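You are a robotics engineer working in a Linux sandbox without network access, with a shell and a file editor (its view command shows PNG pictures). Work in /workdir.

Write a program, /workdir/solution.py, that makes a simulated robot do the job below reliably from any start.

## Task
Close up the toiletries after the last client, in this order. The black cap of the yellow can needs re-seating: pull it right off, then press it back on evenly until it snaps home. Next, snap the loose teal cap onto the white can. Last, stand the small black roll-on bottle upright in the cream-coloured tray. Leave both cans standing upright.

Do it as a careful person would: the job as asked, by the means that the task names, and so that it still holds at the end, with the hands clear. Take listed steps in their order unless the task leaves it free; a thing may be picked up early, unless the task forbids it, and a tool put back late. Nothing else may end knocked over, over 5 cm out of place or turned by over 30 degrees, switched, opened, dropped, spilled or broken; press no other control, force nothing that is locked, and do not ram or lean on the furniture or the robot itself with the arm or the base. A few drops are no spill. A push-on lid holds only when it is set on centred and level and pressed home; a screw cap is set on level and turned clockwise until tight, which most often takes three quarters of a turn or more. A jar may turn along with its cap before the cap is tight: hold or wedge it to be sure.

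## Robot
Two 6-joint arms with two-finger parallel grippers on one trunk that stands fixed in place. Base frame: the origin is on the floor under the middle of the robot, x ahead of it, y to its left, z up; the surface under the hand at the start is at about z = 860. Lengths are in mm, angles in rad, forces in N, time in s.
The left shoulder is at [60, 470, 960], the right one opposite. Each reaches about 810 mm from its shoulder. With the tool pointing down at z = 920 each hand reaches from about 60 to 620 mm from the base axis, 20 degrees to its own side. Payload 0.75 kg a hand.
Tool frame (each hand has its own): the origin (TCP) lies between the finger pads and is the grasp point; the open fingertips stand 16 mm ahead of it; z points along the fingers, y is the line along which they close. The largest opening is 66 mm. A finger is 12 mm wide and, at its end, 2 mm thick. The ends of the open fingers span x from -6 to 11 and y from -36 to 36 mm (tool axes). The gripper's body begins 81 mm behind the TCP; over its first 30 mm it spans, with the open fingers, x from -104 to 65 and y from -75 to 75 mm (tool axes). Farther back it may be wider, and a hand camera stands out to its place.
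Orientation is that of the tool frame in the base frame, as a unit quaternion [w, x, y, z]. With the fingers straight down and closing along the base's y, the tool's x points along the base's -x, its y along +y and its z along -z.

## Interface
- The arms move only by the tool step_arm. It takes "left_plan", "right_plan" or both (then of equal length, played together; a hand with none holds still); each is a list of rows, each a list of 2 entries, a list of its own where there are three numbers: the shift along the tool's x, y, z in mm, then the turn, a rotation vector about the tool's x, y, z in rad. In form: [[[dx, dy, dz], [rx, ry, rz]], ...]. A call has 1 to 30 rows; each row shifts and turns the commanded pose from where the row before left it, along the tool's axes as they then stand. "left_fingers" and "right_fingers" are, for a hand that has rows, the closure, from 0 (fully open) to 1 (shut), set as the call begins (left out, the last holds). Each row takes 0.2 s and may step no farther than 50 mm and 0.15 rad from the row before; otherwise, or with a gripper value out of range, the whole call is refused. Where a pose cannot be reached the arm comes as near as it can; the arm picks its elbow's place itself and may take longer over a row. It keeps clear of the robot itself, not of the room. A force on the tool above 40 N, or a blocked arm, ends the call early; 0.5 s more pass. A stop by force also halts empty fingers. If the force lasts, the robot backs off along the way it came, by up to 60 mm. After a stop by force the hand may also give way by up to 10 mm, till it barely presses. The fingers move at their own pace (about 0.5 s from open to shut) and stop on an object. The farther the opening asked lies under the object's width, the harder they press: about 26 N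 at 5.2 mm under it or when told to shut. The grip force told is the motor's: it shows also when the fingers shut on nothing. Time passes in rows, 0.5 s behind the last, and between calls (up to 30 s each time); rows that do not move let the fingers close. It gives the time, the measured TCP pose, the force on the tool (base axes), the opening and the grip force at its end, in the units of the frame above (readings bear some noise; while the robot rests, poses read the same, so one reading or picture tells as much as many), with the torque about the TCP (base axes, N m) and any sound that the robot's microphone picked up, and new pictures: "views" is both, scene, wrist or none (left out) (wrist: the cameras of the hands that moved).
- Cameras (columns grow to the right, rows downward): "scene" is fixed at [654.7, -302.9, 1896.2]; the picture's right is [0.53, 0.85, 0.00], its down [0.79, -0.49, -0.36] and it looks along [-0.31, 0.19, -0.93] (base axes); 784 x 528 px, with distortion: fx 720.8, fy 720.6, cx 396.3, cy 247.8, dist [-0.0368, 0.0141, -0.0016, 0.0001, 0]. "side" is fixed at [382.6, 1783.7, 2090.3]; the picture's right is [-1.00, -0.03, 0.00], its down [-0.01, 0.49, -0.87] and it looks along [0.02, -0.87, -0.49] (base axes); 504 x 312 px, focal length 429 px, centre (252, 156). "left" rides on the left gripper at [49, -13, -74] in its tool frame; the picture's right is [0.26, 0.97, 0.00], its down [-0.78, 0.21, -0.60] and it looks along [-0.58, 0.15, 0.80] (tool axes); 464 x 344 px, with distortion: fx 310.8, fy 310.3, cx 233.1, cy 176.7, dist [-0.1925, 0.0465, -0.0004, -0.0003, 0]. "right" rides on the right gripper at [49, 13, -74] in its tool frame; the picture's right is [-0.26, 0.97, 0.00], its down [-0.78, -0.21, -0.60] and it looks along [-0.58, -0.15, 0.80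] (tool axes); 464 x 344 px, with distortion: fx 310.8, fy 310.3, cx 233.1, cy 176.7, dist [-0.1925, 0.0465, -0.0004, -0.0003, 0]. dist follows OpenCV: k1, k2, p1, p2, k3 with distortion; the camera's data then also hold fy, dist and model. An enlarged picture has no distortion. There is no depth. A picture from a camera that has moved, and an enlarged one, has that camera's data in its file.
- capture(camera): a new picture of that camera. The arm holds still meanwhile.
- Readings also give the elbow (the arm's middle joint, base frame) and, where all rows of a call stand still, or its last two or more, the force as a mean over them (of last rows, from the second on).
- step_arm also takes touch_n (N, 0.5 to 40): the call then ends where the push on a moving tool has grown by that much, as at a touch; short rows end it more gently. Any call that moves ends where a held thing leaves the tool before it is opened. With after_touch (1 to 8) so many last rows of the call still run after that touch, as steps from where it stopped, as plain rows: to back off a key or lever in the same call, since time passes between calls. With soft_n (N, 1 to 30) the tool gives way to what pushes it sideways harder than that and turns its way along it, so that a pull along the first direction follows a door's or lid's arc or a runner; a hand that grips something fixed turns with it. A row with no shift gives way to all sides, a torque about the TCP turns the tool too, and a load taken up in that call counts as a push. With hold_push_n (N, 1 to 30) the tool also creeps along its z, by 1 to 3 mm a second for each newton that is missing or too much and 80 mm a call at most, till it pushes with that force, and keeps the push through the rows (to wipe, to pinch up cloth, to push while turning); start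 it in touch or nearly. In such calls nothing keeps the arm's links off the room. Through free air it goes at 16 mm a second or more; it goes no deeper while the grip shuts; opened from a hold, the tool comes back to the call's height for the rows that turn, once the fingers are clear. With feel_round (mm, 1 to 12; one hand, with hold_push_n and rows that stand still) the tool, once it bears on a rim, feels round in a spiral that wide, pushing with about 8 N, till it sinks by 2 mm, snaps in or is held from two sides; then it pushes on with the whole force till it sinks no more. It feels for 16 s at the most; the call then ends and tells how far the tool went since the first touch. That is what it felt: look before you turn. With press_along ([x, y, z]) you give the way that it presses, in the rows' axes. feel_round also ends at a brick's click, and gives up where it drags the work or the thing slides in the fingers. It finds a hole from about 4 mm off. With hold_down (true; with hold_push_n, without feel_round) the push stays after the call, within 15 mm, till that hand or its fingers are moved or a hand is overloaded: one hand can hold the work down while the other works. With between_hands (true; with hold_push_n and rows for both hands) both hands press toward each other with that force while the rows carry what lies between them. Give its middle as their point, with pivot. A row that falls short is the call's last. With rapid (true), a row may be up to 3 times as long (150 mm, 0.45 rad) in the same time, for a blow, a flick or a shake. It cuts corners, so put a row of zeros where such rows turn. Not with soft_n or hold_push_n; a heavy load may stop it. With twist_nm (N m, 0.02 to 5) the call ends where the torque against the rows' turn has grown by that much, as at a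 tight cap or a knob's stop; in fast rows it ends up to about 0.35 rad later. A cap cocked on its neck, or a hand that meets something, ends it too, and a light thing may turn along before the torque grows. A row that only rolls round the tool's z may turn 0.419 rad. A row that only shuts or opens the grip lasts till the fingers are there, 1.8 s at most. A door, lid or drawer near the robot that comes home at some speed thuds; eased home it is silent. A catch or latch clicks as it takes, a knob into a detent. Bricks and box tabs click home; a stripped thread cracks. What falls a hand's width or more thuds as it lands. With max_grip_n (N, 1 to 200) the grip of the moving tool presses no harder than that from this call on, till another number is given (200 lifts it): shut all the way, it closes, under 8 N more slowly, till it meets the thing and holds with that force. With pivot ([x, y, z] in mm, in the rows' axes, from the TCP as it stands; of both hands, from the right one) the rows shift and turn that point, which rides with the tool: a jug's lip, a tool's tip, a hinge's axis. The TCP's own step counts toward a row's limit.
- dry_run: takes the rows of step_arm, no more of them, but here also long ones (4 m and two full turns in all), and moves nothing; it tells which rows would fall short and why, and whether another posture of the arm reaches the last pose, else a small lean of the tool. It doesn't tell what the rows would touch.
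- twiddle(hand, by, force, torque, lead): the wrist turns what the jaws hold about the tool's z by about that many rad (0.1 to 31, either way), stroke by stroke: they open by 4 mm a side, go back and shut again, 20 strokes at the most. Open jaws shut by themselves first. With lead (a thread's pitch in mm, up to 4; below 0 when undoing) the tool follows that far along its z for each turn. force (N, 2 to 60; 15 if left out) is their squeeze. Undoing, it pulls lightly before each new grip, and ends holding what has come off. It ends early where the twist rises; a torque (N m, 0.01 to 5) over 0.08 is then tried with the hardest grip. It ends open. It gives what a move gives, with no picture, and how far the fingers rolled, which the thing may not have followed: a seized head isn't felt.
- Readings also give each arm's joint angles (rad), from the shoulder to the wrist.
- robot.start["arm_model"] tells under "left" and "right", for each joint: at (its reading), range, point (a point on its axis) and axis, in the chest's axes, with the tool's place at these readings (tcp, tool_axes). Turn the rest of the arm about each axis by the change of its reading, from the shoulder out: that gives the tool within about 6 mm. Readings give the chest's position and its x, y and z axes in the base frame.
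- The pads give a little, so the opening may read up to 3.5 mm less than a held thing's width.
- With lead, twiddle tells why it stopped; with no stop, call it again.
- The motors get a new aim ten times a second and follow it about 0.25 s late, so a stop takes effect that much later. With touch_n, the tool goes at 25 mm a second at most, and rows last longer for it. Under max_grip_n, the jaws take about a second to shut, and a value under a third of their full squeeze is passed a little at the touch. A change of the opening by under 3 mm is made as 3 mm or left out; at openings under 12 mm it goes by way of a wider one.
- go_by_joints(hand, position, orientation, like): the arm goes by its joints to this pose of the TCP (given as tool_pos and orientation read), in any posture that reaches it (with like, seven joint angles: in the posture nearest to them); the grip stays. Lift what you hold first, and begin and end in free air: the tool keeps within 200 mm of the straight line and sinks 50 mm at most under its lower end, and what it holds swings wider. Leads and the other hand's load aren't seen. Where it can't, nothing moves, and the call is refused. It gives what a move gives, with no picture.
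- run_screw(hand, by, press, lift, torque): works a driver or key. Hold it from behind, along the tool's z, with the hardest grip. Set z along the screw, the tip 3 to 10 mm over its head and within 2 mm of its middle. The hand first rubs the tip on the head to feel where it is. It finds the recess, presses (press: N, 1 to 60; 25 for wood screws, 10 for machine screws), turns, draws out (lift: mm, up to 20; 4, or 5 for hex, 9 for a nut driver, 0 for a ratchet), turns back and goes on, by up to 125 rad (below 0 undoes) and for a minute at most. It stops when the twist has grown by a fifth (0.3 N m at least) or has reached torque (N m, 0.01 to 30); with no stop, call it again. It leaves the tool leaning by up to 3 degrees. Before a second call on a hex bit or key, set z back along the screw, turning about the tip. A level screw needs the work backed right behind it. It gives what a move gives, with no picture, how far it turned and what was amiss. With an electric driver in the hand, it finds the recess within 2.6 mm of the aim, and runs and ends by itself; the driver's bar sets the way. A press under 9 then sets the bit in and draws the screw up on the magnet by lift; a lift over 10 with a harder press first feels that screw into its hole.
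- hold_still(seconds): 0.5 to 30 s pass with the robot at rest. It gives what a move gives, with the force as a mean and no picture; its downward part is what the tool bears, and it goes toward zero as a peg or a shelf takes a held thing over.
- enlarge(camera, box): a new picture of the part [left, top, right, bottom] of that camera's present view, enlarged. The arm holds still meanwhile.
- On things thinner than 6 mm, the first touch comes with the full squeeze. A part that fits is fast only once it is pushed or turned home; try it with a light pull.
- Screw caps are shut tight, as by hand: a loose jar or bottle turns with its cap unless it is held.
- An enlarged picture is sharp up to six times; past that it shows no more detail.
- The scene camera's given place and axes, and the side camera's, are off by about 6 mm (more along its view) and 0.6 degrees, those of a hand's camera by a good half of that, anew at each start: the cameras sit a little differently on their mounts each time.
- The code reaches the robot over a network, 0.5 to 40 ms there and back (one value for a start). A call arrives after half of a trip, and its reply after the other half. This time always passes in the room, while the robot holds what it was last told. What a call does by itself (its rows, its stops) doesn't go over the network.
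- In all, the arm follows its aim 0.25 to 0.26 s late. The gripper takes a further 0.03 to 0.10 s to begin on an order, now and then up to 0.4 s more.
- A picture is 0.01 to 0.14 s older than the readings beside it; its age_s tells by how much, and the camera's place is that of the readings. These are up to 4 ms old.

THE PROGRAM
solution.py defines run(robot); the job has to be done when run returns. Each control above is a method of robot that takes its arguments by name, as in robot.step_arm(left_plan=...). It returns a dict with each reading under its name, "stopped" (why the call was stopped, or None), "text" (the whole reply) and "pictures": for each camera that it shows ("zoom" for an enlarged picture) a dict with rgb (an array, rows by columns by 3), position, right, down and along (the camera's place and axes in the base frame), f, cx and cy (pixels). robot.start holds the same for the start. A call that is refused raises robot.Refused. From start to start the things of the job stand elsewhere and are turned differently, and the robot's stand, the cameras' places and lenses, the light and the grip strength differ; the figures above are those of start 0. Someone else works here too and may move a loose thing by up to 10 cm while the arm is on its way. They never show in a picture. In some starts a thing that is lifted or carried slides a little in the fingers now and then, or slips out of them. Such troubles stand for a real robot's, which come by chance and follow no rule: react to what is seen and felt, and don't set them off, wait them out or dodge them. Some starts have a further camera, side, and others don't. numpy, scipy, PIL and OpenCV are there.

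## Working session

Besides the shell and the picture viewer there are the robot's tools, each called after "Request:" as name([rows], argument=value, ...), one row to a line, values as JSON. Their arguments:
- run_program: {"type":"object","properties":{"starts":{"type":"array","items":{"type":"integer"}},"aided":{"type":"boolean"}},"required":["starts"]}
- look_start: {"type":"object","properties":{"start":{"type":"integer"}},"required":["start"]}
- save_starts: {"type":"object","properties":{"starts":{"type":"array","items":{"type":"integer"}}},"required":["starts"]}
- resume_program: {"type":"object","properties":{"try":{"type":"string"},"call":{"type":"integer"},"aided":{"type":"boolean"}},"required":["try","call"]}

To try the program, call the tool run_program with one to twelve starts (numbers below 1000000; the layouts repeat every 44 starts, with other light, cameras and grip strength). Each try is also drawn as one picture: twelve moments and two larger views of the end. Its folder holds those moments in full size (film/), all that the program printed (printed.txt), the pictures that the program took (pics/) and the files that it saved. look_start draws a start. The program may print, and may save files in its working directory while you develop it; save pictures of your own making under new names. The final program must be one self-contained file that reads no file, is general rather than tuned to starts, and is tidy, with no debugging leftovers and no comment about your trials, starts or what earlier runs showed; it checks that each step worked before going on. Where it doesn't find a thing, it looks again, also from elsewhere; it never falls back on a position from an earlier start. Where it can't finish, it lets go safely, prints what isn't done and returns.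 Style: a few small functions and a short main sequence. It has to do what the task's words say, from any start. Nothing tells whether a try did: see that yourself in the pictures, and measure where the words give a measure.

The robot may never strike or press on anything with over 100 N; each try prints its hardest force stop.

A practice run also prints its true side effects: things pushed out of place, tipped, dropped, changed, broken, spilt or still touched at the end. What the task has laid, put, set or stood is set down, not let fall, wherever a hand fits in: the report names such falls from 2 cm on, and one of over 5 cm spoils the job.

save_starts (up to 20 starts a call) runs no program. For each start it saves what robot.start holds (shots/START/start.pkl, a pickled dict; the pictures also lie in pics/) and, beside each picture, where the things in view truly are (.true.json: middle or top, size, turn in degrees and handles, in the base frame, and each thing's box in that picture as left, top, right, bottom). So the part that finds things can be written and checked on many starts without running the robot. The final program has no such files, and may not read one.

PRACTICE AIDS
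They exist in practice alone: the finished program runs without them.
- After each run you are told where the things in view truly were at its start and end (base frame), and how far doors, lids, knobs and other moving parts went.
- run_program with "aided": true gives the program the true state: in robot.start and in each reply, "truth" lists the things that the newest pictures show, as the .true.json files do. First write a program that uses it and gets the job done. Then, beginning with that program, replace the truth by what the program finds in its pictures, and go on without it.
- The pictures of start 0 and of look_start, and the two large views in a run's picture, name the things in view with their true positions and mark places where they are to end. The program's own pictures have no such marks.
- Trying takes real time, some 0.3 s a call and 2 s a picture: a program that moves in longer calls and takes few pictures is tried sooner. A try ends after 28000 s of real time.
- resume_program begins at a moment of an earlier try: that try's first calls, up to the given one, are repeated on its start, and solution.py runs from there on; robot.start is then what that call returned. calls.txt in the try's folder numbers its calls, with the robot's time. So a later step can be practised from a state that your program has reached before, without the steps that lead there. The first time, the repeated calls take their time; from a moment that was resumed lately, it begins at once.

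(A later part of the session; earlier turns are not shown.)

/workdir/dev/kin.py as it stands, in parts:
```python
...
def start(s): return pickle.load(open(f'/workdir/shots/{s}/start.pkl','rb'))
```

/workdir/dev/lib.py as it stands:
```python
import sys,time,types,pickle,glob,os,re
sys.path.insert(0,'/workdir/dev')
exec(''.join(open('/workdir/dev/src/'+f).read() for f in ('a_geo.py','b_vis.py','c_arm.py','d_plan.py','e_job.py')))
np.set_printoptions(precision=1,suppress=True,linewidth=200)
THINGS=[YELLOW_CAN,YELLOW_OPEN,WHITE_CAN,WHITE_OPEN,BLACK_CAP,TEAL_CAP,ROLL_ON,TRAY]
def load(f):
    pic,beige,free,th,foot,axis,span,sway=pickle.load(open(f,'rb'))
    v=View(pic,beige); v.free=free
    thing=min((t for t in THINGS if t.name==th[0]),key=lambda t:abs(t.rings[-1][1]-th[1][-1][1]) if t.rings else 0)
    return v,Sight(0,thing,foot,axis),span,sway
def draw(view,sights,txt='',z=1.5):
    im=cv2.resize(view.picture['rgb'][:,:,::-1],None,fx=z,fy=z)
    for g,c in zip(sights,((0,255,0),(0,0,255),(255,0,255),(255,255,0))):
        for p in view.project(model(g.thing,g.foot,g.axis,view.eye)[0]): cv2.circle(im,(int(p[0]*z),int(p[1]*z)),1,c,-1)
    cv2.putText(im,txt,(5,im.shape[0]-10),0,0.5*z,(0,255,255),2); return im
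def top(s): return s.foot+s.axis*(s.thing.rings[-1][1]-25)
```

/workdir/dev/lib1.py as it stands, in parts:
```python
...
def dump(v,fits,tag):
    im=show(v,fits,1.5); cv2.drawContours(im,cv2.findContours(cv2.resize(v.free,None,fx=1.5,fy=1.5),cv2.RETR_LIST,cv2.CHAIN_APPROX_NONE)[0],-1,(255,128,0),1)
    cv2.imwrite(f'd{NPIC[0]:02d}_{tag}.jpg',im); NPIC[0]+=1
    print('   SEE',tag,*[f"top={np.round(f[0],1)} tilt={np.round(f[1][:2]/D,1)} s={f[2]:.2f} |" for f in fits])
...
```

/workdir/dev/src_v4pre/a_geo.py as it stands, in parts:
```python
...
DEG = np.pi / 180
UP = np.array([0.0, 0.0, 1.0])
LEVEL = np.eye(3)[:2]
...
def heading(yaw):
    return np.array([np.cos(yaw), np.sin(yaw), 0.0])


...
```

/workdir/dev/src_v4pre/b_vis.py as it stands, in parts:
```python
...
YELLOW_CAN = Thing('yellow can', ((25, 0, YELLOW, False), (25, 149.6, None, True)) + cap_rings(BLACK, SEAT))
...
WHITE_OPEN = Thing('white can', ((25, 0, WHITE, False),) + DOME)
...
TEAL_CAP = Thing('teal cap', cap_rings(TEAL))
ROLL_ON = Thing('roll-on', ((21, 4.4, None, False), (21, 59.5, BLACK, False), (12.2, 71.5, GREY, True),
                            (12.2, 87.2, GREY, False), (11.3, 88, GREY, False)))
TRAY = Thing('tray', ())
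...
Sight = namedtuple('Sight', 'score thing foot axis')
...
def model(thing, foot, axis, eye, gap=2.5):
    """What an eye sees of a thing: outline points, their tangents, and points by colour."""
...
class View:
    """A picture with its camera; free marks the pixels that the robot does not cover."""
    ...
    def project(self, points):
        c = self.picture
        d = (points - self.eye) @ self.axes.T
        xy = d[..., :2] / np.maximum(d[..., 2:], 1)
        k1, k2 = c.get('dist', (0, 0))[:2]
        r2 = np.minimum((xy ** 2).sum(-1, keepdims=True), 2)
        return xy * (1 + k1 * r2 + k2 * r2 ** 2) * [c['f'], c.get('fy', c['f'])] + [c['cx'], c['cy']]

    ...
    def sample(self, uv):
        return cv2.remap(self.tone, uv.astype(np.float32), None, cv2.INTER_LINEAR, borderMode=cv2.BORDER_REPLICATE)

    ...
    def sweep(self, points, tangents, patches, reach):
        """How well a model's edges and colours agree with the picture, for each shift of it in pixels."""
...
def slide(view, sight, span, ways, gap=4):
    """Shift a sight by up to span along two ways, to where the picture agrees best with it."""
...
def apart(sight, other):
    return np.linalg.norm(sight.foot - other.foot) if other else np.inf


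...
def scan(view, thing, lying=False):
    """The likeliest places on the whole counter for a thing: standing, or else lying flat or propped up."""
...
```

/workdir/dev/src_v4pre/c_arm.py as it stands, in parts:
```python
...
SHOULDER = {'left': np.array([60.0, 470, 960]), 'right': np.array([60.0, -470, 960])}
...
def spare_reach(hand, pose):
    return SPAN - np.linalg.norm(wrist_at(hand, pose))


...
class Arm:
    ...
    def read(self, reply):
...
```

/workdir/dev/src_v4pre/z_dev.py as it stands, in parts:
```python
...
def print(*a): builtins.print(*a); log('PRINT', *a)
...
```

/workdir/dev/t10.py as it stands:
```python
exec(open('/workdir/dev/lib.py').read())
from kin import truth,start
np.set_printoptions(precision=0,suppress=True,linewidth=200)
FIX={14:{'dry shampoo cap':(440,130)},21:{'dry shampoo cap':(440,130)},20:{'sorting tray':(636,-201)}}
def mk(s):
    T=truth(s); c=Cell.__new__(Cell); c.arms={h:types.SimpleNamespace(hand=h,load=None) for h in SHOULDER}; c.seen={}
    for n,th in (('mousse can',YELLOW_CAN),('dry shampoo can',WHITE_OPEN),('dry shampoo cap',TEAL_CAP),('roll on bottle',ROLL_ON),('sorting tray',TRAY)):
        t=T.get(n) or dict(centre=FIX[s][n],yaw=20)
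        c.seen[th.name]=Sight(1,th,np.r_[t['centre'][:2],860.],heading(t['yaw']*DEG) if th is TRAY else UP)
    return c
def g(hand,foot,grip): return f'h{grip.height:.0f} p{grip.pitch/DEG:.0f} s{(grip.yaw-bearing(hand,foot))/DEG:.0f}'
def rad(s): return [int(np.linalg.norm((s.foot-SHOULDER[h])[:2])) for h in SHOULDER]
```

View /tmp/m.png

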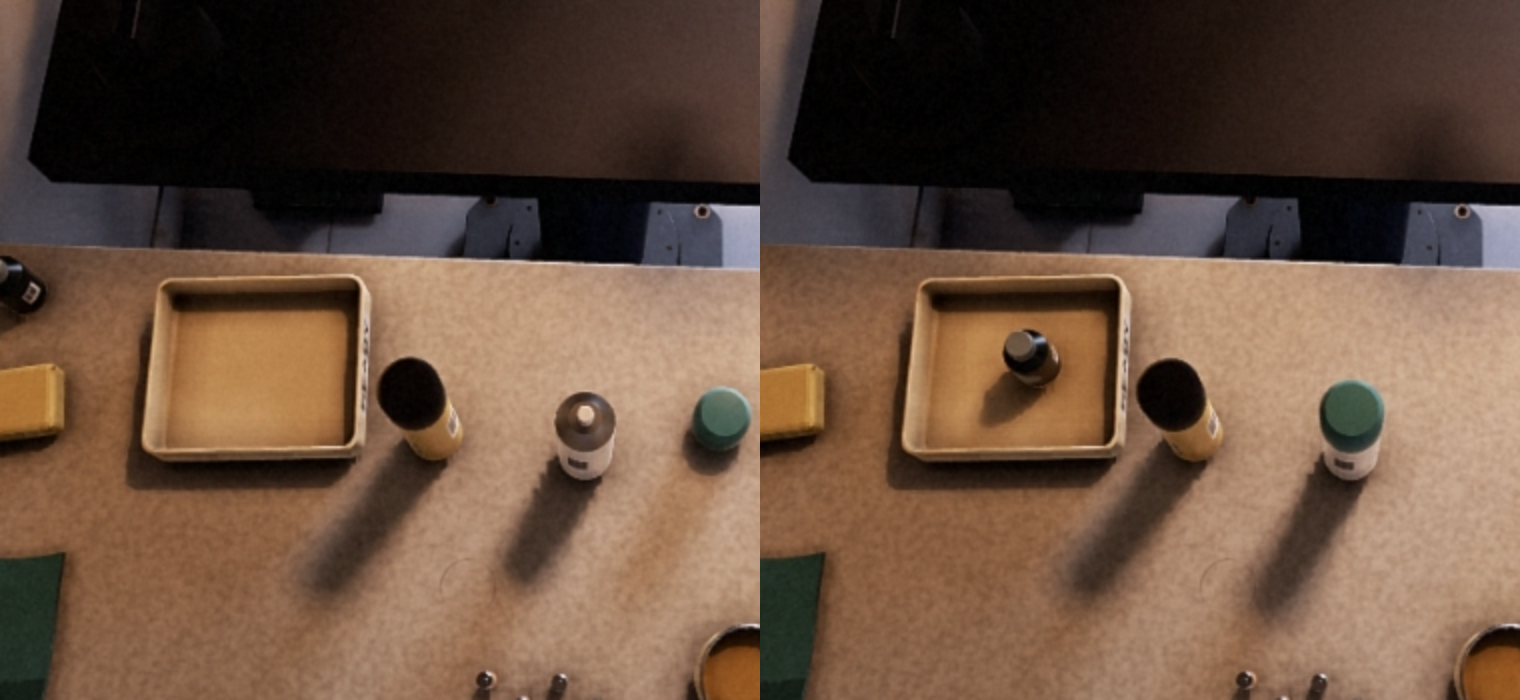

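```bash
cd /workdir && ls shots | sort -n | tr '\n' ' '; echo; ls shots/1 shots/1/pics; grep -l "shots/" dev/t*.py; echo; cat dev/t30.py | head -40; cat dev/t31.py | head -40
```

```text
0 1 2 3 4 5 6 7 8 9 10 11 12 13 14 15 16 17 18 19 20 21 22 23 24 25 26 27 28 29 30 31 32 33 34 35 36 37 38 39 40 41 42 43 44 45 46 47 48 49 50 51 52 53 54 55 56 57 58 59 
shots/1:
pics
start.pkl

shots/1/pics:
000_left.json
000_left.png
000_left.true.json
000_right.json
000_right.png
000_right.true.json
000_scene.json
000_scene.png
000_scene.true.json
000_side.json
000_side.png
000_side.true.json
dev/tab.py

exec(open('/workdir/dev/lib.py').read())
def extra(view,s):
    pts,tan,patches=model(*s[1:],view.eye)
    uv,n=view.outline(pts,tan); seen=view.shows(uv)
    e,c=view.sweep(pts,tan,patches,0)
    vis=sum(view.shows(view.project(p)).sum() for _,p in patches); tot=sum(len(p) for _,p in patches)
    return float(e[0,0])*len(uv)/(seen.sum()+6), float(np.ravel(c)[0])*tot/(vis+1), int(seen.sum())
part=int(sys.argv[1]); out=[]
fs=sorted(glob.glob('/workdir/runs/02[3-7]_*/v*.pkl'))
rng=np.random.default_rng(part)
for k,f in enumerate(fs):
    if k%2!=part: continue
    view,sight,span,sway=load(f)
    if sight.thing is not ROLL_ON and span<12 and k%6>1: continue
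    s=locate(view,sight,span,sway)
    row=[f,sight.thing.name,len(sight.thing.rings),span,lies(sight),s.score,*extra(view,s),top(s)-top(sight)]
    # negative: the expected place is off by 2.2 spans + 15
    a=rng.uniform(0,6.28); g=s._replace(foot=s.foot+heading(a)*(span*1.6+rng.uniform(15,50)),axis=sight.axis)
    try: n=locate(view,g,span,sway); row+=[n.score,*extra(view,n),np.linalg.norm(top(n)-top(s))]
    except Exception as e: row+=[0,0,0,0,999]; print('ERR',f,e)
    out.append(row)
pickle.dump(out,open(f'/tmp/t30_{part}.pkl','wb'))
exec(open('/workdir/dev/lib.py').read())
import json
from PIL import Image
def pic(f):
    j=json.load(open(f[:-4]+'.json')); j['rgb']=np.array(Image.open(f).convert('RGB')); return j
ims=[]
for f in ('027_start16/pics/026','027_start2/pics/026','027_start8/pics/027','027_start35/pics/026','027_start0/pics/026','027_start13/pics/033'):
    v=View(pic('/workdir/runs/'+f+'_scene.png')); t=time.time()
    S=scan(v,ROLL_ON,True); U=scan(v,ROLL_ON)
    print(f,'%.0fs'%(time.time()-t),[(s.foot.round(),round(np.arctan2(*s.axis[1::-1])/DEG),round(s.axis[2],1),round(s.score,2)) for s in S],round(U[0].score,2))
    u=v.project(raised(S[0],40).foot).astype(int); z=5
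    im=draw(v,S[:2],'',z); im=np.pad(im,((300,300),(300,300),(0,0)))
    ims.append(im[u[1]*z+50:u[1]*z+550,u[0]*z+50:u[0]*z+550])
cv2.imwrite('/tmp/m.png',np.vstack([np.hstack(ims[:3]),np.hstack(ims[3:])]))
```

Request:
save_starts(starts=[1000,1001,1002,1003,1004,1005,1006,1007,1008,1009,1010,1011,1012,1013,1014,1015,1016,1017,1018,1019])

```text
shots/1000: start.pkl, pics/000_scene.true.json, pics/000_right.true.json, pics/000_left.true.json, pics/000_side.true.json
shots/1001: start.pkl, pics/000_scene.true.json, pics/000_right.true.json, pics/000_left.true.json, pics/000_side.true.json
shots/1002: start.pkl, pics/000_scene.true.json, pics/000_right.true.json, pics/000_left.true.json, pics/000_side.true.json
shots/1003: start.pkl, pics/000_scene.true.json, pics/000_right.true.json, pics/000_left.true.json, pics/000_side.true.json
shots/1004: start.pkl, pics/000_scene.true.json, pics/000_right.true.json, pics/000_left.true.json, pics/000_side.true.json
shots/1005: start.pkl, pics/000_scene.true.json, pics/000_right.true.json, pics/000_left.true.json, pics/000_side.true.json
shots/1006: start.pkl, pics/000_scene.true.json, pics/000_right.true.json, pics/000_left.true.json, pics/000_side.true.json
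shots/1007: start.pkl, pics/000_scene.true.json, pics/000_right.true.json, pics/000_left.true.json, pics/000_side.true.json
shots/1008: start.pkl, pics/000_scene.true.json, pics/000_right.true.json, pics/000_left.true.json, pics/000_side.true.json
shots/1009: start.pkl, pics/000_scene.true.json, pics/000_right.true.json, pics/000_left.true.json, pics/000_side.true.json
shots/1010: start.pkl, pics/000_scene.true.json, pics/000_right.true.json, pics/000_left.true.json, pics/000_side.true.json
shots/1011: start.pkl, pics/000_scene.true.json, pics/000_right.true.json, pics/000_left.true.json, pics/000_side.true.json
shots/1012: start.pkl, pics/000_scene.true.json, pics/000_right.true.json, pics/000_left.true.json, pics/000_side.true.json
shots/1013: start.pkl, pics/000_scene.true.json, pics/000_right.true.json, pics/000_left.true.json, pics/000_side.true.json
shots/1014: start.pkl, pics/000_scene.true.json, pics/000_right.true.json, pics/000_left.true.json, pics/000_side.true.json
shots/1015: start.pkl, pics/000_scene.true.json, pics/000_right.true.json, pics/000_left.true.json, pics/000_side.true.json
shots/1016: start.pkl, pics/000_scene.true.json, pics/000_right.true.json, pics/000_left.true.json, pics/000_side.true.json
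shots/1017: start.pkl, pics/000_scene.true.json, pics/000_right.true.json, pics/000_left.true.json, pics/000_side.true.json
shots/1018: start.pkl, pics/000_scene.true.json, pics/000_right.true.json, pics/000_left.true.json, pics/000_side.true.json
shots/1019: start.pkl, pics/000_scene.true.json, pics/000_right.true.json, pics/000_left.true.json, pics/000_side.true.json
```

Request:
save_starts(starts=[1020,1021,1022,1023,1024,1025,1026,1027,1028,1029,1030,1031,1032,1033,1034,1035,1036,1037,1038,1039])

```text
shots/1020: start.pkl, pics/000_scene.true.json, pics/000_right.true.json, pics/000_left.true.json, pics/000_side.true.json
shots/1021: start.pkl, pics/000_scene.true.json, pics/000_right.true.json, pics/000_left.true.json, pics/000_side.true.json
shots/1022: start.pkl, pics/000_scene.true.json, pics/000_right.true.json, pics/000_left.true.json, pics/000_side.true.json
shots/1023: start.pkl, pics/000_scene.true.json, pics/000_right.true.json, pics/000_left.true.json, pics/000_side.true.json
shots/1024: start.pkl, pics/000_scene.true.json, pics/000_right.true.json, pics/000_left.true.json, pics/000_side.true.json
shots/1025: start.pkl, pics/000_scene.true.json, pics/000_right.true.json, pics/000_left.true.json, pics/000_side.true.json
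shots/1026: start.pkl, pics/000_scene.true.json, pics/000_right.true.json, pics/000_left.true.json, pics/000_side.true.json
shots/1027: start.pkl, pics/000_scene.true.json, pics/000_right.true.json, pics/000_left.true.json, pics/000_side.true.json
shots/1028: start.pkl, pics/000_scene.true.json, pics/000_right.true.json, pics/000_left.true.json, pics/000_side.true.json
shots/1029: start.pkl, pics/000_scene.true.json, pics/000_right.true.json, pics/000_left.true.json, pics/000_side.true.json
shots/1030: start.pkl, pics/000_scene.true.json, pics/000_right.true.json, pics/000_left.true.json, pics/000_side.true.json
shots/1031: start.pkl, pics/000_scene.true.json, pics/000_right.true.json, pics/000_left.true.json, pics/000_side.true.json
shots/1032: start.pkl, pics/000_scene.true.json, pics/000_right.true.json, pics/000_left.true.json, pics/000_side.true.json
shots/1033: start.pkl, pics/000_scene.true.json, pics/000_right.true.json, pics/000_left.true.json, pics/000_side.true.json
shots/1034: start.pkl, pics/000_scene.true.json, pics/000_right.true.json, pics/000_left.true.json, pics/000_side.true.json
shots/1035: start.pkl, pics/000_scene.true.json, pics/000_right.true.json, pics/000_left.true.json, pics/000_side.true.json
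shots/1036: start.pkl, pics/000_scene.true.json, pics/000_right.true.json, pics/000_left.true.json, pics/000_side.true.json
shots/1037: start.pkl, pics/000_scene.true.json, pics/000_right.true.json, pics/000_left.true.json, pics/000_side.true.json
shots/1038: start.pkl, pics/000_scene.true.json, pics/000_right.true.json, pics/000_left.true.json, pics/000_side.true.json
shots/1039: start.pkl, pics/000_scene.true.json, pics/000_right.true.json, pics/000_left.true.json, pics/000_side.true.json
```

Request:
save_starts(starts=[1040,1041,1042,1043,1044,1045,1046,1047,1048,1049,1050,1051,1052,1053,1054,1055,1056,1057,1058,1059])

```text
shots/1040: start.pkl, pics/000_scene.true.json, pics/000_right.true.json, pics/000_left.true.json, pics/000_side.true.json
shots/1041: start.pkl, pics/000_scene.true.json, pics/000_right.true.json, pics/000_left.true.json, pics/000_side.true.json
shots/1042: start.pkl, pics/000_scene.true.json, pics/000_right.true.json, pics/000_left.true.json, pics/000_side.true.json
shots/1043: start.pkl, pics/000_scene.true.json, pics/000_right.true.json, pics/000_left.true.json, pics/000_side.true.json
shots/1044: start.pkl, pics/000_scene.true.json, pics/000_right.true.json, pics/000_left.true.json, pics/000_side.true.json
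shots/1045: start.pkl, pics/000_scene.true.json, pics/000_right.true.json, pics/000_left.true.json, pics/000_side.true.json
shots/1046: start.pkl, pics/000_scene.true.json, pics/000_right.true.json, pics/000_left.true.json, pics/000_side.true.json
shots/1047: start.pkl, pics/000_scene.true.json, pics/000_right.true.json, pics/000_left.true.json, pics/000_side.true.json
shots/1048: start.pkl, pics/000_scene.true.json, pics/000_right.true.json, pics/000_left.true.json, pics/000_side.true.json
shots/1049: start.pkl, pics/000_scene.true.json, pics/000_right.true.json, pics/000_left.true.json, pics/000_side.true.json
shots/1050: start.pkl, pics/000_scene.true.json, pics/000_right.true.json, pics/000_left.true.json, pics/000_side.true.json
shots/1051: start.pkl, pics/000_scene.true.json, pics/000_right.true.json, pics/000_left.true.json, pics/000_side.true.json
shots/1052: start.pkl, pics/000_scene.true.json, pics/000_right.true.json, pics/000_left.true.json, pics/000_side.true.json
shots/1053: start.pkl, pics/000_scene.true.json, pics/000_right.true.json, pics/000_left.true.json, pics/000_side.true.json
shots/1054: start.pkl, pics/000_scene.true.json, pics/000_right.true.json, pics/000_left.true.json, pics/000_side.true.json
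shots/1055: start.pkl, pics/000_scene.true.json, pics/000_right.true.json, pics/000_left.true.json, pics/000_side.true.json
shots/1056: start.pkl, pics/000_scene.true.json, pics/000_right.true.json, pics/000_left.true.json, pics/000_side.true.json
shots/1057: start.pkl, pics/000_scene.true.json, pics/000_right.true.json, pics/000_left.true.json, pics/000_side.true.json
shots/1058: start.pkl, pics/000_scene.true.json, pics/000_right.true.json, pics/000_left.true.json, pics/000_side.true.json
shots/1059: start.pkl, pics/000_scene.true.json, pics/000_right.true.json, pics/000_left.true.json, pics/000_side.true.json
```

Request:
save_starts(starts=[1060,1061,1062,1063,1064,1065,1066,1067,1068,1069,1070,1071,1072,1073,1074,1075,1076,1077,1078,1079])

```text
shots/1060: start.pkl, pics/000_scene.true.json, pics/000_right.true.json, pics/000_left.true.json, pics/000_side.true.json
shots/1061: start.pkl, pics/000_scene.true.json, pics/000_right.true.json, pics/000_left.true.json, pics/000_side.true.json
shots/1062: start.pkl, pics/000_scene.true.json, pics/000_right.true.json, pics/000_left.true.json, pics/000_side.true.json
shots/1063: start.pkl, pics/000_scene.true.json, pics/000_right.true.json, pics/000_left.true.json, pics/000_side.true.json
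shots/1064: start.pkl, pics/000_scene.true.json, pics/000_right.true.json, pics/000_left.true.json, pics/000_side.true.json
shots/1065: start.pkl, pics/000_scene.true.json, pics/000_right.true.json, pics/000_left.true.json, pics/000_side.true.json
shots/1066: start.pkl, pics/000_scene.true.json, pics/000_right.true.json, pics/000_left.true.json, pics/000_side.true.json
shots/1067: start.pkl, pics/000_scene.true.json, pics/000_right.true.json, pics/000_left.true.json, pics/000_side.true.json
shots/1068: start.pkl, pics/000_scene.true.json, pics/000_right.true.json, pics/000_left.true.json, pics/000_side.true.json
shots/1069: start.pkl, pics/000_scene.true.json, pics/000_right.true.json, pics/000_left.true.json, pics/000_side.true.json
shots/1070: start.pkl, pics/000_scene.true.json, pics/000_right.true.json, pics/000_left.true.json, pics/000_side.true.json
shots/1071: start.pkl, pics/000_scene.true.json, pics/000_right.true.json, pics/000_left.true.json, pics/000_side.true.json
shots/1072: start.pkl, pics/000_scene.true.json, pics/000_right.true.json, pics/000_left.true.json, pics/000_side.true.json
shots/1073: start.pkl, pics/000_scene.true.json, pics/000_right.true.json, pics/000_left.true.json, pics/000_side.true.json
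shots/1074: start.pkl, pics/000_scene.true.json, pics/000_right.true.json, pics/000_left.true.json, pics/000_side.true.json
shots/1075: start.pkl, pics/000_scene.true.json, pics/000_right.true.json, pics/000_left.true.json, pics/000_side.true.json
shots/1076: start.pkl, pics/000_scene.true.json, pics/000_right.true.json, pics/000_left.true.json, pics/000_side.true.json
shots/1077: start.pkl, pics/000_scene.true.json, pics/000_right.true.json, pics/000_left.true.json, pics/000_side.true.json
shots/1078: start.pkl, pics/000_scene.true.json, pics/000_right.true.json, pics/000_left.true.json, pics/000_side.true.json
shots/1079: start.pkl, pics/000_scene.true.json, pics/000_right.true.json, pics/000_left.true.json, pics/000_side.true.json
```

Request:
save_starts(starts=[1080,1081,1082,1083,1084,1085,1086,1087,1088,1089,1090,1091,1092,1093,1094,1095,1096,1097,1098,1099])

```text
shots/1080: start.pkl, pics/000_scene.true.json, pics/000_right.true.json, pics/000_left.true.json, pics/000_side.true.json
shots/1081: start.pkl, pics/000_scene.true.json, pics/000_right.true.json, pics/000_left.true.json, pics/000_side.true.json
shots/1082: start.pkl, pics/000_scene.true.json, pics/000_right.true.json, pics/000_left.true.json, pics/000_side.true.json
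shots/1083: start.pkl, pics/000_scene.true.json, pics/000_right.true.json, pics/000_left.true.json, pics/000_side.true.json
shots/1084: start.pkl, pics/000_scene.true.json, pics/000_right.true.json, pics/000_left.true.json, pics/000_side.true.json
shots/1085: start.pkl, pics/000_scene.true.json, pics/000_right.true.json, pics/000_left.true.json, pics/000_side.true.json
shots/1086: start.pkl, pics/000_scene.true.json, pics/000_right.true.json, pics/000_left.true.json, pics/000_side.true.json
shots/1087: start.pkl, pics/000_scene.true.json, pics/000_right.true.json, pics/000_left.true.json, pics/000_side.true.json
shots/1088: start.pkl, pics/000_scene.true.json, pics/000_right.true.json, pics/000_left.true.json, pics/000_side.true.json
shots/1089: start.pkl, pics/000_scene.true.json, pics/000_right.true.json, pics/000_left.true.json, pics/000_side.true.json
shots/1090: start.pkl, pics/000_scene.true.json, pics/000_right.true.json, pics/000_left.true.json, pics/000_side.true.json
shots/1091: start.pkl, pics/000_scene.true.json, pics/000_right.true.json, pics/000_left.true.json, pics/000_side.true.json
shots/1092: start.pkl, pics/000_scene.true.json, pics/000_right.true.json, pics/000_left.true.json, pics/000_side.true.json
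shots/1093: start.pkl, pics/000_scene.true.json, pics/000_right.true.json, pics/000_left.true.json, pics/000_side.true.json
shots/1094: start.pkl, pics/000_scene.true.json, pics/000_right.true.json, pics/000_left.true.json, pics/000_side.true.json
shots/1095: start.pkl, pics/000_scene.true.json, pics/000_right.true.json, pics/000_left.true.json, pics/000_side.true.json
shots/1096: start.pkl, pics/000_scene.true.json, pics/000_right.true.json, pics/000_left.true.json, pics/000_side.true.json
shots/1097: start.pkl, pics/000_scene.true.json, pics/000_right.true.json, pics/000_left.true.json, pics/000_side.true.json
shots/1098: start.pkl, pics/000_scene.true.json, pics/000_right.true.json, pics/000_left.true.json, pics/000_side.true.json
shots/1099: start.pkl, pics/000_scene.true.json, pics/000_right.true.json, pics/000_left.true.json, pics/000_side.true.json
```

Request:
save_starts(starts=[1100,1101,1102,1103,1104,1105,1106,1107,1108,1109,1110,1111,1112,1113,1114,1115,1116,1117,1118,146])

```text
shots/1100: start.pkl, pics/000_scene.true.json, pics/000_right.true.json, pics/000_left.true.json, pics/000_side.true.json
shots/1101: start.pkl, pics/000_scene.true.json, pics/000_right.true.json, pics/000_left.true.json, pics/000_side.true.json
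shots/1102: start.pkl, pics/000_scene.true.json, pics/000_right.true.json, pics/000_left.true.json, pics/000_side.true.json
shots/1103: start.pkl, pics/000_scene.true.json, pics/000_right.true.json, pics/000_left.true.json, pics/000_side.true.json
shots/1104: start.pkl, pics/000_scene.true.json, pics/000_right.true.json, pics/000_left.true.json, pics/000_side.true.json
shots/1105: start.pkl, pics/000_scene.true.json, pics/000_right.true.json, pics/000_left.true.json, pics/000_side.true.json
shots/1106: start.pkl, pics/000_scene.true.json, pics/000_right.true.json, pics/000_left.true.json, pics/000_side.true.json
shots/1107: start.pkl, pics/000_scene.true.json, pics/000_right.true.json, pics/000_left.true.json, pics/000_side.true.json
shots/1108: start.pkl, pics/000_scene.true.json, pics/000_right.true.json, pics/000_left.true.json, pics/000_side.true.json
shots/1109: start.pkl, pics/000_scene.true.json, pics/000_right.true.json, pics/000_left.true.json, pics/000_side.true.json
shots/1110: start.pkl, pics/000_scene.true.json, pics/000_right.true.json, pics/000_left.true.json, pics/000_side.true.json
shots/1111: start.pkl, pics/000_scene.true.json, pics/000_right.true.json, pics/000_left.true.json, pics/000_side.true.json
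shots/1112: start.pkl, pics/000_scene.true.json, pics/000_right.true.json, pics/000_left.true.json, pics/000_side.true.json
shots/1113: start.pkl, pics/000_scene.true.json, pics/000_right.true.json, pics/000_left.true.json, pics/000_side.true.json
shots/1114: start.pkl, pics/000_scene.true.json, pics/000_right.true.json, pics/000_left.true.json, pics/000_side.true.json
shots/1115: start.pkl, pics/000_scene.true.json, pics/000_right.true.json, pics/000_left.true.json, pics/000_side.true.json
shots/1116: start.pkl, pics/000_scene.true.json, pics/000_right.true.json, pics/000_left.true.json, pics/000_side.true.json
shots/1117: start.pkl, pics/000_scene.true.json, pics/000_right.true.json, pics/000_left.true.json, pics/000_side.true.json
shots/1118: start.pkl, pics/000_scene.true.json, pics/000_right.true.json, pics/000_left.true.json, pics/000_side.true.json
shots/146: start.pkl, pics/000_scene.true.json, pics/000_right.true.json, pics/000_left.true.json, pics/000_side.true.json
```

```bash
cd /workdir && ls shots | wc -l && python3 - <<'E'
import json
j=json.load(open('shots/146/pics/000_scene.true.json'))
j=j if isinstance(j,list) else j.get('things',j)
for t in j: print(str(t)[:330])
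E
```

```text
180
{'name': 'mousse can', 'centre': [460.0, -140.0, 950.0], 'size': [50.0, 50.0, 180.0], 'yaw': 36.0, 'tilt': 0, 'foot_top_z': [860.0, 1040.0], 'box': [299, 329, 331, 360]}
{'name': 'dry shampoo can', 'centre': [473.0, 3.0, 950.0], 'size': [50.0, 50.0, 180.0], 'yaw': -63.0, 'tilt': 0, 'foot_top_z': [860.0, 1040.0], 'box': [377, 326, 408, 370]}
{'name': 'roll on bottle', 'centre': [336.0, -559.0, 904.0], 'size': [42.0, 42.0, 88.0], 'yaw': 21.0, 'tilt': 0, 'foot_top_z': [860.0, 948.0], 'box': [88, 257, 124, 288]}
{'name': 'sorting tray', 'top': [406.0, -310.0, 864.0], 'size': [158.0, 188.0], 'yaw': -177.0}
{'name': 'mousse cap', 'centre': [460.0, -140.0, 1035.0], 'size': [58.0, 58.0, 49.0], 'yaw': 36.0, 'tilt': 0, 'foot_top_z': [1011.0, 1060.0], 'box': [287, 308, 323, 345]}
{'name': 'sorting tray', 'centre': [406.0, -310.0, 882.0], 'size': [170.0, 200.0, 45.0], 'yaw': -177.0, 'tilt': 0, 'foot_top_z': [860.0, 905.0], 'box': [170, 267, 286, 361]}
```

```bash
cd /workdir && cat > dev/t40.py <<'E'
exec(open('/workdir/dev/lib.py').read())
import json
cv2.setNumThreads(1)
NM={'mousse can':YELLOW_CAN,'dry shampoo can':WHITE_OPEN,'roll on bottle':ROLL_ON,'sorting tray':TRAY,'dry shampoo cap':TEAL_CAP}
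def truth(d):
    T={}
    for f in glob.glob(d+'/pics/*.true.json'):
        j=json.load(open(f)); j=j if isinstance(j,list) else j.get('things',j)
        for t in j:
            if t['name'] in NM:
                p=t.get('centre') or t.get('top'); th=NM[t['name']]
                T[th.name]=Sight(0,th,np.array([p[0],p[1],860.]),heading(t['yaw']*DEG) if th is TRAY else UP)
    return T
def parts(v,s):
    pts,tan,patches=model(*s[1:],v.eye,4)
    e,c=v.sweep(pts,tan,patches,0)
    tones=[(c_,np.median(v.sample(v.project(p)[None])[0],0)) for c_,p in patches if len(p)]
    return float(e[0,0]),float(np.ravel(c)[0]),tones
if __name__=='__main__':
    part=int(sys.argv[1]); out={}
    ds=sorted(glob.glob('/workdir/shots/*'),key=lambda d:int(d.split('/')[-1]))
    for d in ds[part::2]:
        st=pickle.load(open(d+'/start.pkl','rb')); v=View(st['pictures']['scene']); T=truth(d); row={}
        for th in NM.values():
            S=scan(v,th); t=T.get(th.name)
            loc=slide(v,t,25,LEVEL) if t else None
            row[th.name]=dict(cands=[(s.score,apart(s,t),s.foot,*parts(v,s)[:2]) for s in S],true=loc and (loc.score,apart(loc,t),*parts(v,loc)))
        out[int(d.split('/')[-1])]=row
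    pickle.dump(out,open(f'/tmp/t40_{part}.pkl','wb'))
E
time (OMP_NUM_THREADS=1 python3 dev/t40.py 0 & OMP_NUM_THREADS=1 python3 dev/t40.py 1; wait)
```

```text
real	4m58.113s
user	9m32.300s
sys	0m0.833s
```

```bash
cd /workdir && cat > dev/t41.py <<'E'
import pickle,numpy as np
np.set_printoptions(precision=2,suppress=True,linewidth=200)
D={**pickle.load(open('/tmp/t40_0.pkl','rb')),**pickle.load(open('/tmp/t40_1.pkl','rb'))}
for n in D[0]:
    tr=[(k,r[n]['true']) for k,r in D.items() if r[n]['true']]
    sc=np.array([t[0] for k,t in tr]); print('==',n,len(tr),'true score pct',np.percentile(sc,[0,2,5,10,25,50,90]),'edges',np.percentile([t[2] for k,t in tr],[0,2,5,10,50]),'col',np.percentile([t[3] for k,t in tr],[0,2,5,10,50]))
    fs=[(c[0],k,c[3],c[4]) for k,r in D.items() if r[n]['true'] for c in r[n]['cands'] if c[1]>40]
    fs.sort(reverse=True); print('   false top',[(k,round(s,2),round(e,2),round(c,2)) for s,k,e,c in fs[:8]])
    bad=[(k,round(r[n]['true'][0],2),round(r[n]['true'][2],2),round(r[n]['true'][3],2),round(r[n]['cands'][0][0],2)) for k,r in D.items() if r[n]['true'] and (r[n]['cands'][0][1]>40 or r[n]['true'][0]<0.3)]
    print('   bad (start,true,e,c,top)',bad)
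    good=[t for k,t in tr if t[2]>np.percentile([t[2] for k,t in tr],15)]
    for i in range(len(good[0][4])):
        T=np.array([t[4][i][1] for t in good if len(t[4])==len(good[0][4])]); print('   colour',good[0][4][i][0],'mean',T.mean(0),'sd',T.std(0),'lo',T.min(0),'hi',T.max(0))
E
python3 dev/t41.py
```

```text
== yellow can 180 true score pct [0.4  0.44 0.5  0.53 0.57 0.61 0.7 ] edges [0.41 0.48 0.51 0.55 0.61] col [0.54 0.59 0.65 0.67 0.77]
   false top [(1082, 0.42, 0.44, 0.74), (1039, 0.42, 0.42, 0.78), (1039, 0.4, 0.44, 0.72), (1071, 0.39, 0.37, 0.82), (1052, 0.39, 0.39, 0.81), (1102, 0.38, 0.31, 0.76), (1093, 0.37, 0.39, 0.67), (1055, 0.36, 0.34, 0.89)]
   bad (start,true,e,c,top) []
   colour ((-1.5, -0.03, -0.15), (0.4, 0.2, 0.25)) mean [-1.38  0.05 -0.03] sd [0.09 0.05 0.07] lo [-1.6  -0.06 -0.22] hi [-1.17  0.22  0.14]
   colour ((-1.5, -0.03, -0.15), (0.4, 0.2, 0.25)) mean [-1.63 -0.07 -0.26] sd [0.07 0.1  0.1 ] lo [-1.83 -0.29 -0.45] hi [-1.49  0.18 -0.  ]
== white can 180 true score pct [0.22 0.31 0.34 0.39 0.44 0.49 0.57] edges [0.28 0.32 0.36 0.4  0.51] col [0.47 0.61 0.64 0.66 0.73]
   false top [(59, 0.41, 0.44, 0.75), (1039, 0.4, 0.47, 0.57), (59, 0.4, 0.44, 0.7), (43, 0.36, 0.41, 0.68), (1071, 0.35, 0.38, 0.73), (1071, 0.35, 0.38, 0.74), (10, 0.34, 0.39, 0.67), (1034, 0.34, 0.43, 0.58)]
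   bad (start,true,e,c,top) [(1025, 0.24, 0.29, 0.64, 0.26), (1045, 0.22, 0.28, 0.57, 0.22), (1101, 0.26, 0.32, 0.64, 0.31)]
   colour ((-0.1, -0.03, -0.1), (0.5, 0.15, 0.22)) mean [-0.06 -0.02 -0.05] sd [0.23 0.09 0.15] lo [-0.44 -0.29 -0.45] hi [0.54 0.1  0.2 ]
   colour ((-0.64, 0.07, 0.07), (0.25, 0.1, 0.15)) mean [-0.6   0.06  0.05] sd [0.09 0.03 0.06] lo [-0.78 -0.02 -0.1 ] hi [-0.31  0.14  0.22]
   colour ((-0.1, -0.03, -0.1), (0.5, 0.15, 0.22)) mean [-0.33 -0.03 -0.1 ] sd [0.32 0.07 0.1 ] lo [-0.77 -0.24 -0.34] hi [0.38 0.08 0.07]
   colour ((-0.1, -0.03, -0.1), (0.5, 0.15, 0.22)) mean [ 0.29 -0.12 -0.17] sd [0.09 0.04 0.06] lo [-0.07 -0.29 -0.43] hi [ 0.43 -0.02 -0.04]
== roll-on 180 true score pct [0.13 0.29 0.32 0.36 0.43 0.47 0.58] edges [0.25 0.33 0.39 0.43 0.5 ] col [0.29 0.5  0.54 0.61 0.76]
   false top [(8, 0.3, 0.36, 0.63), (1077, 0.28, 0.45, 0.4), (1005, 0.28, 0.39, 0.51), (1001, 0.28, 0.34, 0.59), (1015, 0.27, 0.37, 0.51), (39, 0.27, 0.45, 0.39), (1060, 0.27, 0.41, 0.47), (1018, 0.27, 0.34, 0.59)]
   bad (start,true,e,c,top) [(10, 0.27, 0.35, 0.58, 0.29), (15, 0.13, 0.25, 0.29, 0.19), (1014, 0.3, 0.3, 0.77, 0.29), (1022, 0.26, 0.28, 0.76, 0.26), (1034, 0.28, 0.4, 0.47, 0.27), (1084, 0.3, 0.38, 0.59, 0.31)]
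   colour ((-1.5, -0.03, -0.15), (0.4, 0.2, 0.25)) mean [-1.44 -0.08 -0.13] sd [0.15 0.06 0.1 ] lo [-1.82 -0.21 -0.33] hi [-1.19  0.02  0.05]
   colour ((-0.45, -0.09, -0.13), (0.35, 0.1, 0.15)) mean [-0.56 -0.1  -0.12] sd [0.17 0.05 0.07] lo [-1.18 -0.23 -0.3 ] hi [-0.36 -0.02 -0.02]
   colour ((-0.45, -0.09, -0.13), (0.35, 0.1, 0.15)) mean [-0.35 -0.09 -0.09] sd [0.2  0.05 0.08] lo [-0.98 -0.2  -0.28] hi [-0.16 -0.01  0.02]
== tray 180 true score pct [0.25 0.31 0.42 0.47 0.58 0.67 0.77] edges [0.33 0.4  0.48 0.52 0.65] col [0.26 0.5  0.61 0.64 0.85]
   false top [(18, 0.7, 0.6, 0.95), (36, 0.58, 0.53, 0.9), (26, 0.53, 0.46, 0.96), (6, 0.52, 0.49, 0.84), (1002, 0.5, 0.46, 0.88), (24, 0.5, 0.5, 0.8), (33, 0.48, 0.44, 0.9), (1043, 0.45, 0.42, 0.88)]
   bad (start,true,e,c,top) [(4, 0.31, 0.36, 0.69, 0.29), (146, 0.3, 0.64, 0.26, 0.34), (1065, 0.39, 0.47, 0.64, 0.4), (1115, 0.29, 0.41, 0.53, 0.3), (59, 0.27, 0.33, 0.62, 0.27), (1104, 0.25, 0.49, 0.31, 0.25)]
   colour ((0.02, 0.03, 0.22), (0.3, 0.1, 0.15)) mean [0.04 0.04 0.23] sd [0.1  0.05 0.07] lo [-0.31 -0.06  0.03] hi [0.21 0.18 0.48]
== teal cap 171 true score pct [0.06 0.29 0.39 0.47 0.59 0.63 0.69] edges [0.16 0.42 0.46 0.53 0.65] col [0.19 0.42 0.6  0.65 0.78]
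   false top [(1058, 0.32, 0.28, 0.92), (1069, 0.32, 0.28, 0.92), (1040, 0.31, 0.76, 0.2), (1108, 0.3, 0.79, 0.18), (39, 0.3, 0.8, 0.17), (1025, 0.29, 0.25, 0.96), (1013, 0.29, 0.25, 0.89), (24, 0.29, 0.26, 0.9)]
   bad (start,true,e,c,top) [(1031, 0.2, 0.34, 0.36, 0.24), (1053, 0.11, 0.23, 0.27, 0.22), (1097, 0.06, 0.16, 0.19, 0.18), (1058, 0.32, 0.53, 0.41, 0.32), (1086, 0.27, 0.42, 0.44, 0.27)]
   colour ((-0.6, -0.55, -0.32), (0.5, 0.2, 0.2)) mean [-1.09 -0.41 -0.21] sd [0.17 0.08 0.07] lo [-1.43 -0.55 -0.35] hi [-0.39 -0.21 -0.05]
   colour ((-0.6, -0.55, -0.32), (0.5, 0.2, 0.2)) mean [-0.56 -0.49 -0.29] sd [0.14 0.05 0.06] lo [-0.91 -0.6  -0.44] hi [-0.28 -0.36 -0.16]
   colour ((-0.6, -0.55, -0.32), (0.5, 0.2, 0.2)) mean [-0.41 -0.64 -0.4 ] sd [0.14 0.06 0.06] lo [-0.78 -0.74 -0.58] hi [-0.16 -0.4  -0.19]
```

```bash
cd /workdir && cat > dev/t42.py <<'E'
src=open('/workdir/dev/t40.py').read(); exec(src[:src.index("if __name__")])
cases=[(1025,'white can'),(1045,'white can'),(1101,'white can'),(59,'white can'),(1039,'white can'),(10,'roll-on'),(15,'roll-on'),(1014,'roll-on'),(1022,'roll-on'),(1034,'roll-on'),(1084,'roll-on'),(4,'tray'),(1065,'tray'),(1115,'tray'),(59,'tray'),(1104,'tray'),(1031,'teal cap'),(1053,'teal cap'),(1097,'teal cap'),(1058,'teal cap'),(1086,'teal cap')]
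ims=[]
for k,n in cases:
    d=f'/workdir/shots/{k}'; st=pickle.load(open(d+'/start.pkl','rb')); v=View(st['pictures']['scene']); t=truth(d)[n]
    u=v.project(t.foot+UP*(80 if 'can' in n else 20)).astype(int); h=80 if n=='tray' else 50
    im=np.pad(v.picture['rgb'][:,:,::-1],((100,100),(100,100),(0,0)))[u[1]+100-h:u[1]+100+h,u[0]+100-h:u[0]+100+h]
    im=cv2.resize(im,(220,220),interpolation=cv2.INTER_CUBIC); cv2.putText(im,f'{k} {n}',(3,14),0,0.5,(0,255,255),1); ims.append(im)
cv2.imwrite('/tmp/m.png',np.vstack([np.hstack(ims[i:i+7]) for i in range(0,21,7)]))
E
python3 dev/t42.py
```

```text
(no output)
```

View /tmp/m.png

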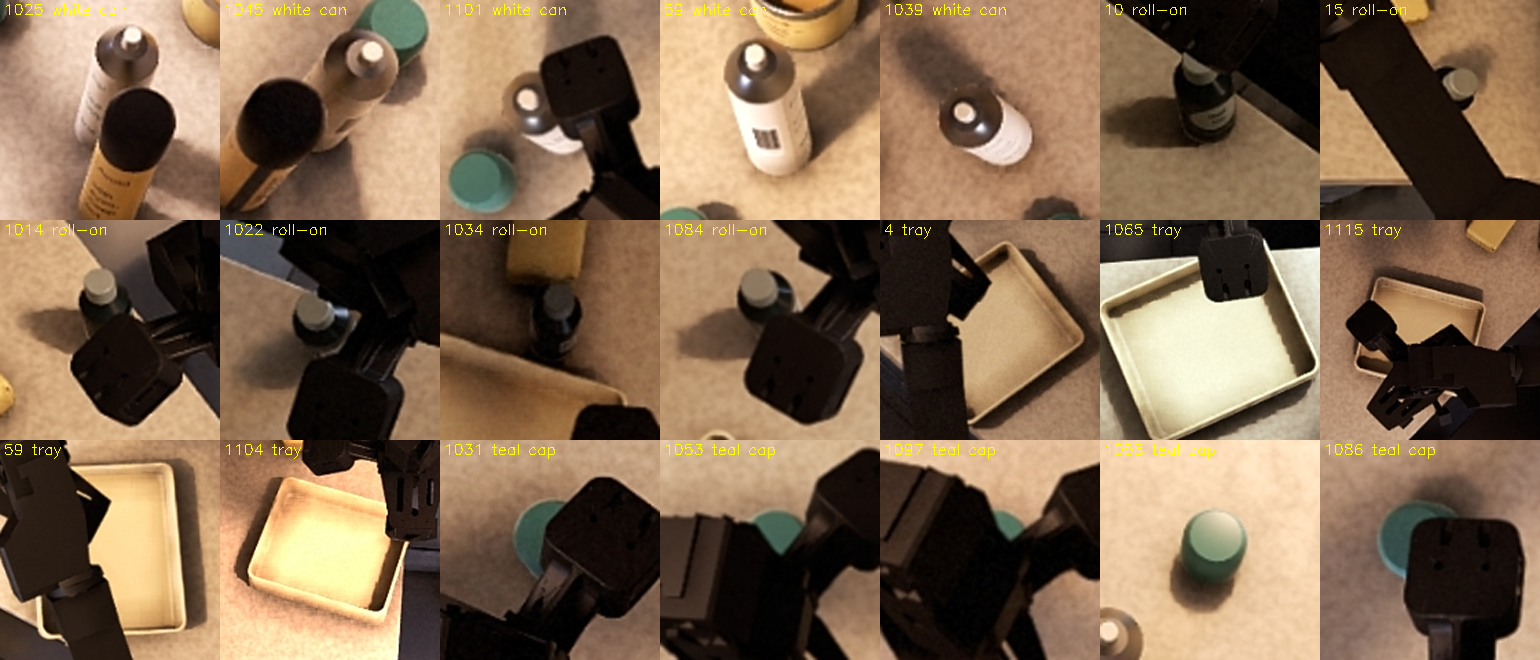

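```bash
cd /workdir && cat > dev/t43.py <<'E'
exec(open('/workdir/dev/lib.py').read())
rows=[]
for f in glob.glob('/workdir/runs/02[3-9]_*/rec.pkl')+glob.glob('/workdir/runs/03*_*/rec.pkl'):
    for n,name,fr,kw,r in pickle.load(open(f,'rb')):
        if name not in ('step_arm','go_by_joints') or any(x in fr for x in ('press','pull_off','relax','fingers')): continue
        for h in SHOULDER:
            if h+'_plan' in kw or kw.get('hand')==h:
                w,x,y,z=r[h+'_orientation']; pose=np.array(r[h+'_tool_pos']),Rotation.from_quat([x,y,z,w]).as_matrix()
                rows.append((spare_reach(h,pose),np.linalg.norm(r[h+'_force']),r[h+'_joint angles'][5],bool(r['stopped']),f.split('/')[3],n,fr[0]))
sp=np.array([r[0] for r in rows]); F=np.array([r[1] for r in rows])
for a,b in ((0,20),(20,25),(25,30),(30,35),(35,40),(40,50),(50,60),(60,80),(80,120),(120,600)):
    m=(sp>=a)&(sp<b)
    if m.any(): print(a,b,m.sum(),np.percentile(F[m],[50,90,99,100]))
print([(round(r[0]),round(r[1]),r[2],r[4],r[5],r[6]) for r in rows if r[3]][:20])
print([(round(r[0]),round(r[1]),r[2],r[4],r[5],r[6]) for r in rows if r[1]>32][:30])
E
python3 dev/t43.py; cat dev/t12.py | head -40
```

```text
0 20 44 [28.8 35.8 37.2 37.2]
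20 25 15 [31.4 35.5 36.4 36.5]
25 30 91 [26.6 31.1 33.9 34.5]
30 35 71 [27.  30.9 36.1 40.1]
35 40 48 [24.6 29.2 34.1 34.5]
40 50 102 [23.6 29.8 33.8 33.8]
50 60 142 [21.4 27.7 30.7 32.7]
60 80 375 [21.  25.5 29.3 31.7]
80 120 1502 [14.6 21.2 24.4 32.9]
120 600 3945 [12.2 17.6 21.8 39.8]
[(13, 29, 0.85, '023_start20', 78, 'settle'), (61, 11, 1.826, '026_start68', 16, 'lift'), (30, 12, -0.262, '023_start1', 53, 'release'), (130, 19, 1.442, '024_start68', 105, 'travel'), (259, 7, 1.285, '028_start8', 16, 'lift'), (490, 5, -1.391, '025_start0', 43, 'touch_down'), (378, 10, -1.176, '025_start0', 89, 'cross'), (312, 11, -1.274, '025_start0', 90, 'cross'), (121, 15, -0.527, '030_start104', 11, 'close_in'), (13, 29, 1.258, '032_start152', 191, 'lower'), (9, 11, 1.293, '032_start152', 219, 'lower'), (15, 36, 1.262, '032_start152', 220, 'cross'), (15, 5, 1.229, '032_start152', 222, 'lower'), (138, 8, -0.606, '030_start99', 9, 'close_in')]
[(21, 35, 2.08, '027_start0', 26, 'take_lying'), (22, 37, 2.07, '027_start0', 29, 'settle'), (30, 34, 2.105, '027_start0', 35, 'cross'), (35, 35, 0.552, '023_start20', 49, 'settle'), (43, 34, 0.506, '023_start20', 53, 'settle'), (44, 33, 0.532, '023_start20', 63, 'settle'), (50, 33, 0.492, '023_start20', 67, 'settle'), (30, 32, 0.719, '023_start20', 75, 'seat'), (7, 36, 0.922, '023_start20', 77, 'seat'), (10, 37, 0.833, '023_start20', 82, 'touch_down'), (12, 37, 1.246, '023_start20', 530, 'stow'), (25, 36, 1.072, '023_start20', 533, 'touch_down'), (32, 33, 1.129, '023_start20', 538, 'release'), (26, 35, 1.103, '024_start64', 171, 'travel'), (14, 32, 2.157, '026_start68', 19, 'release'), (14, 32, 1.754, '027_start13', 43, 'release'), (14, 33, 1.765, '027_start13', 62, 'release'), (16, 33, 1.733, '027_start13', 119, 'release'), (12, 33, 1.787, '027_start13',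 156, 'release'), (27, 34, 2.016, '029_start88', 1, 'cross'), (31, 40, 1.096, '023_start1', 40, 'travel'), (27, 32, 0.911, '024_start68', 71, 'fit'), (41, 34, 0.759, '024_start68', 73, 'seat'), (102, 33, -0.337, '023_start28', 8, 'close_in'), (20, 33, 1.892, '027_start5', 19, '_run'), (294, 33, 1.089, '027_start2', 52, 'touch_down'), (26, 33, 2.019, '025_start4', 2, 'cross'), (128, 38, -0.454, '030_start104', 7, 'cross'), (129, 40, -0.499, '030_start104', 9, 'close_in'), (24, 34, 0.84, '030_start106', 80, 'seat')]
exec(open('/workdir/dev/t10.py').read())
def cyl(c,r,h): return np.array([[c[0]+r*np.cos(a),c[1]+r*np.sin(a),860+z] for a in np.arange(0,6.28,0.3) for z in np.linspace(0,h,int(h/15)+2)])
def clutter(L):
    t=L['teal cap'].foot[:2]
    return np.vstack([cyl(t+o,r,h) for o,r,h in (((230,20),46,70),((240,-142),8,50),((240,-206),8,50),((260,-110),8,50),((260,-174),8,50),((300,-360),16,222),((210,120),16,70),((270,140),16,70),((190,220),30,26),((10,-680),50,32))])
G=[]
def gap(poses,load=None):
    for pose in poses:
        local=(C-pose[0])@pose[1]; d=np.linalg.norm(np.maximum(BOXES[:,:1]-local,local-BOXES[:,1:]).clip(0),axis=2).min(0)
        if load: d=np.minimum(d,np.linalg.norm((C-to_base(pose,load).foot)[:,:2],axis=1)-25)
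        G.append((d.min(),(C[d.argmin()]-L0['teal cap'].foot)[:2]))
def at(h,s,grip,way): p=hold_pose(s,grip); gap([p,drawn_back(p),*way(h,p)])
def shown(L,name,plan):
    o=''
    for _ in range(4):
        can,spot=plan_move(L,L[name],plan)
        if spot is can: return L,plan(L),o
        w,(a,g1,g2)=plan_slide(L,can,spot); o+=f'(v0 {plan(L)[0]:.0f}; {can.thing.name[0]}{(spot.foot-can.foot)[:2]} {w:.0f} {a[0]} {g(a,can.foot,g1)})'
        at(a,can,g1,way_in); at(a,spot,g2,way_in); p=hold_pose(can,g1); gap(between(p,hold_pose(spot,g2)),to_tool(p,can))
        L={**L,can.thing.name:spot}
    return L,plan(L),o+'LOOP'
def worst():
    d,w=min(G,key=lambda t:t[0]); G.clear(); return f' !!{d:.0f}{w}' if d<25 else ''
for s in (range(int(sys.argv[1]),44,2) if len(sys.argv)==2 else map(int,sys.argv[2:])):
    L0=mk(s).seen; t0=time.time(); C=clutter(L0)
    L,(v,(a,h,p)),o=shown(L0,'yellow can',lambda L:plan_pull(L,L['yellow can'])); f=L['yellow can'].foot
    at(a,L['yellow can'],h,way_in); at(OTHER[a],L['yellow can'],p,way_off)
    o=f'{s:2d} Y {v:3.0f} {o} {a[0]} {g(a,f,h)} / {g(OTHER[a],f,p)[5:]}'+worst()
    L={**L,'yellow can':L0['yellow can']}
    L,(v,(arm,pick,place)),o2=shown(L,'white can',lambda L:plan_transfer(L, L['teal cap'], raised(L['white can'],SEAT), CAP_STYLES, way_on))
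    at(arm,L['teal cap'],pick,way_in); at(arm,raised(L['white can'],SEAT),place,way_on)
    o+=f' | T {v:3.0f} {o2} {arm[0]} {g(arm,L["white can"].foot,place)[4:]}'+worst()
    if L['white can'] is not L0['white can']: o+=f' back {plan_slide(L,L["white can"],L0["white can"])[0]:.0f}'
    bottle, tray = L0['roll-on'], L0['tray']; goal = bottle._replace(foot=tray.foot + 4 * UP)
    v,(arm,pick,place)=plan_transfer(L0, bottle, goal, BOTTLE_STYLES, way_up)
    at(arm,bottle,pick,way_in); at(arm,goal,place,way_up)
    o+=f' | R {v:3.0f} p{pick.pitch/DEG:.0f}{worst()} {time.time()-t0:3.0f}s'
    print(re.sub(' +',' ',o),flush=True)
```

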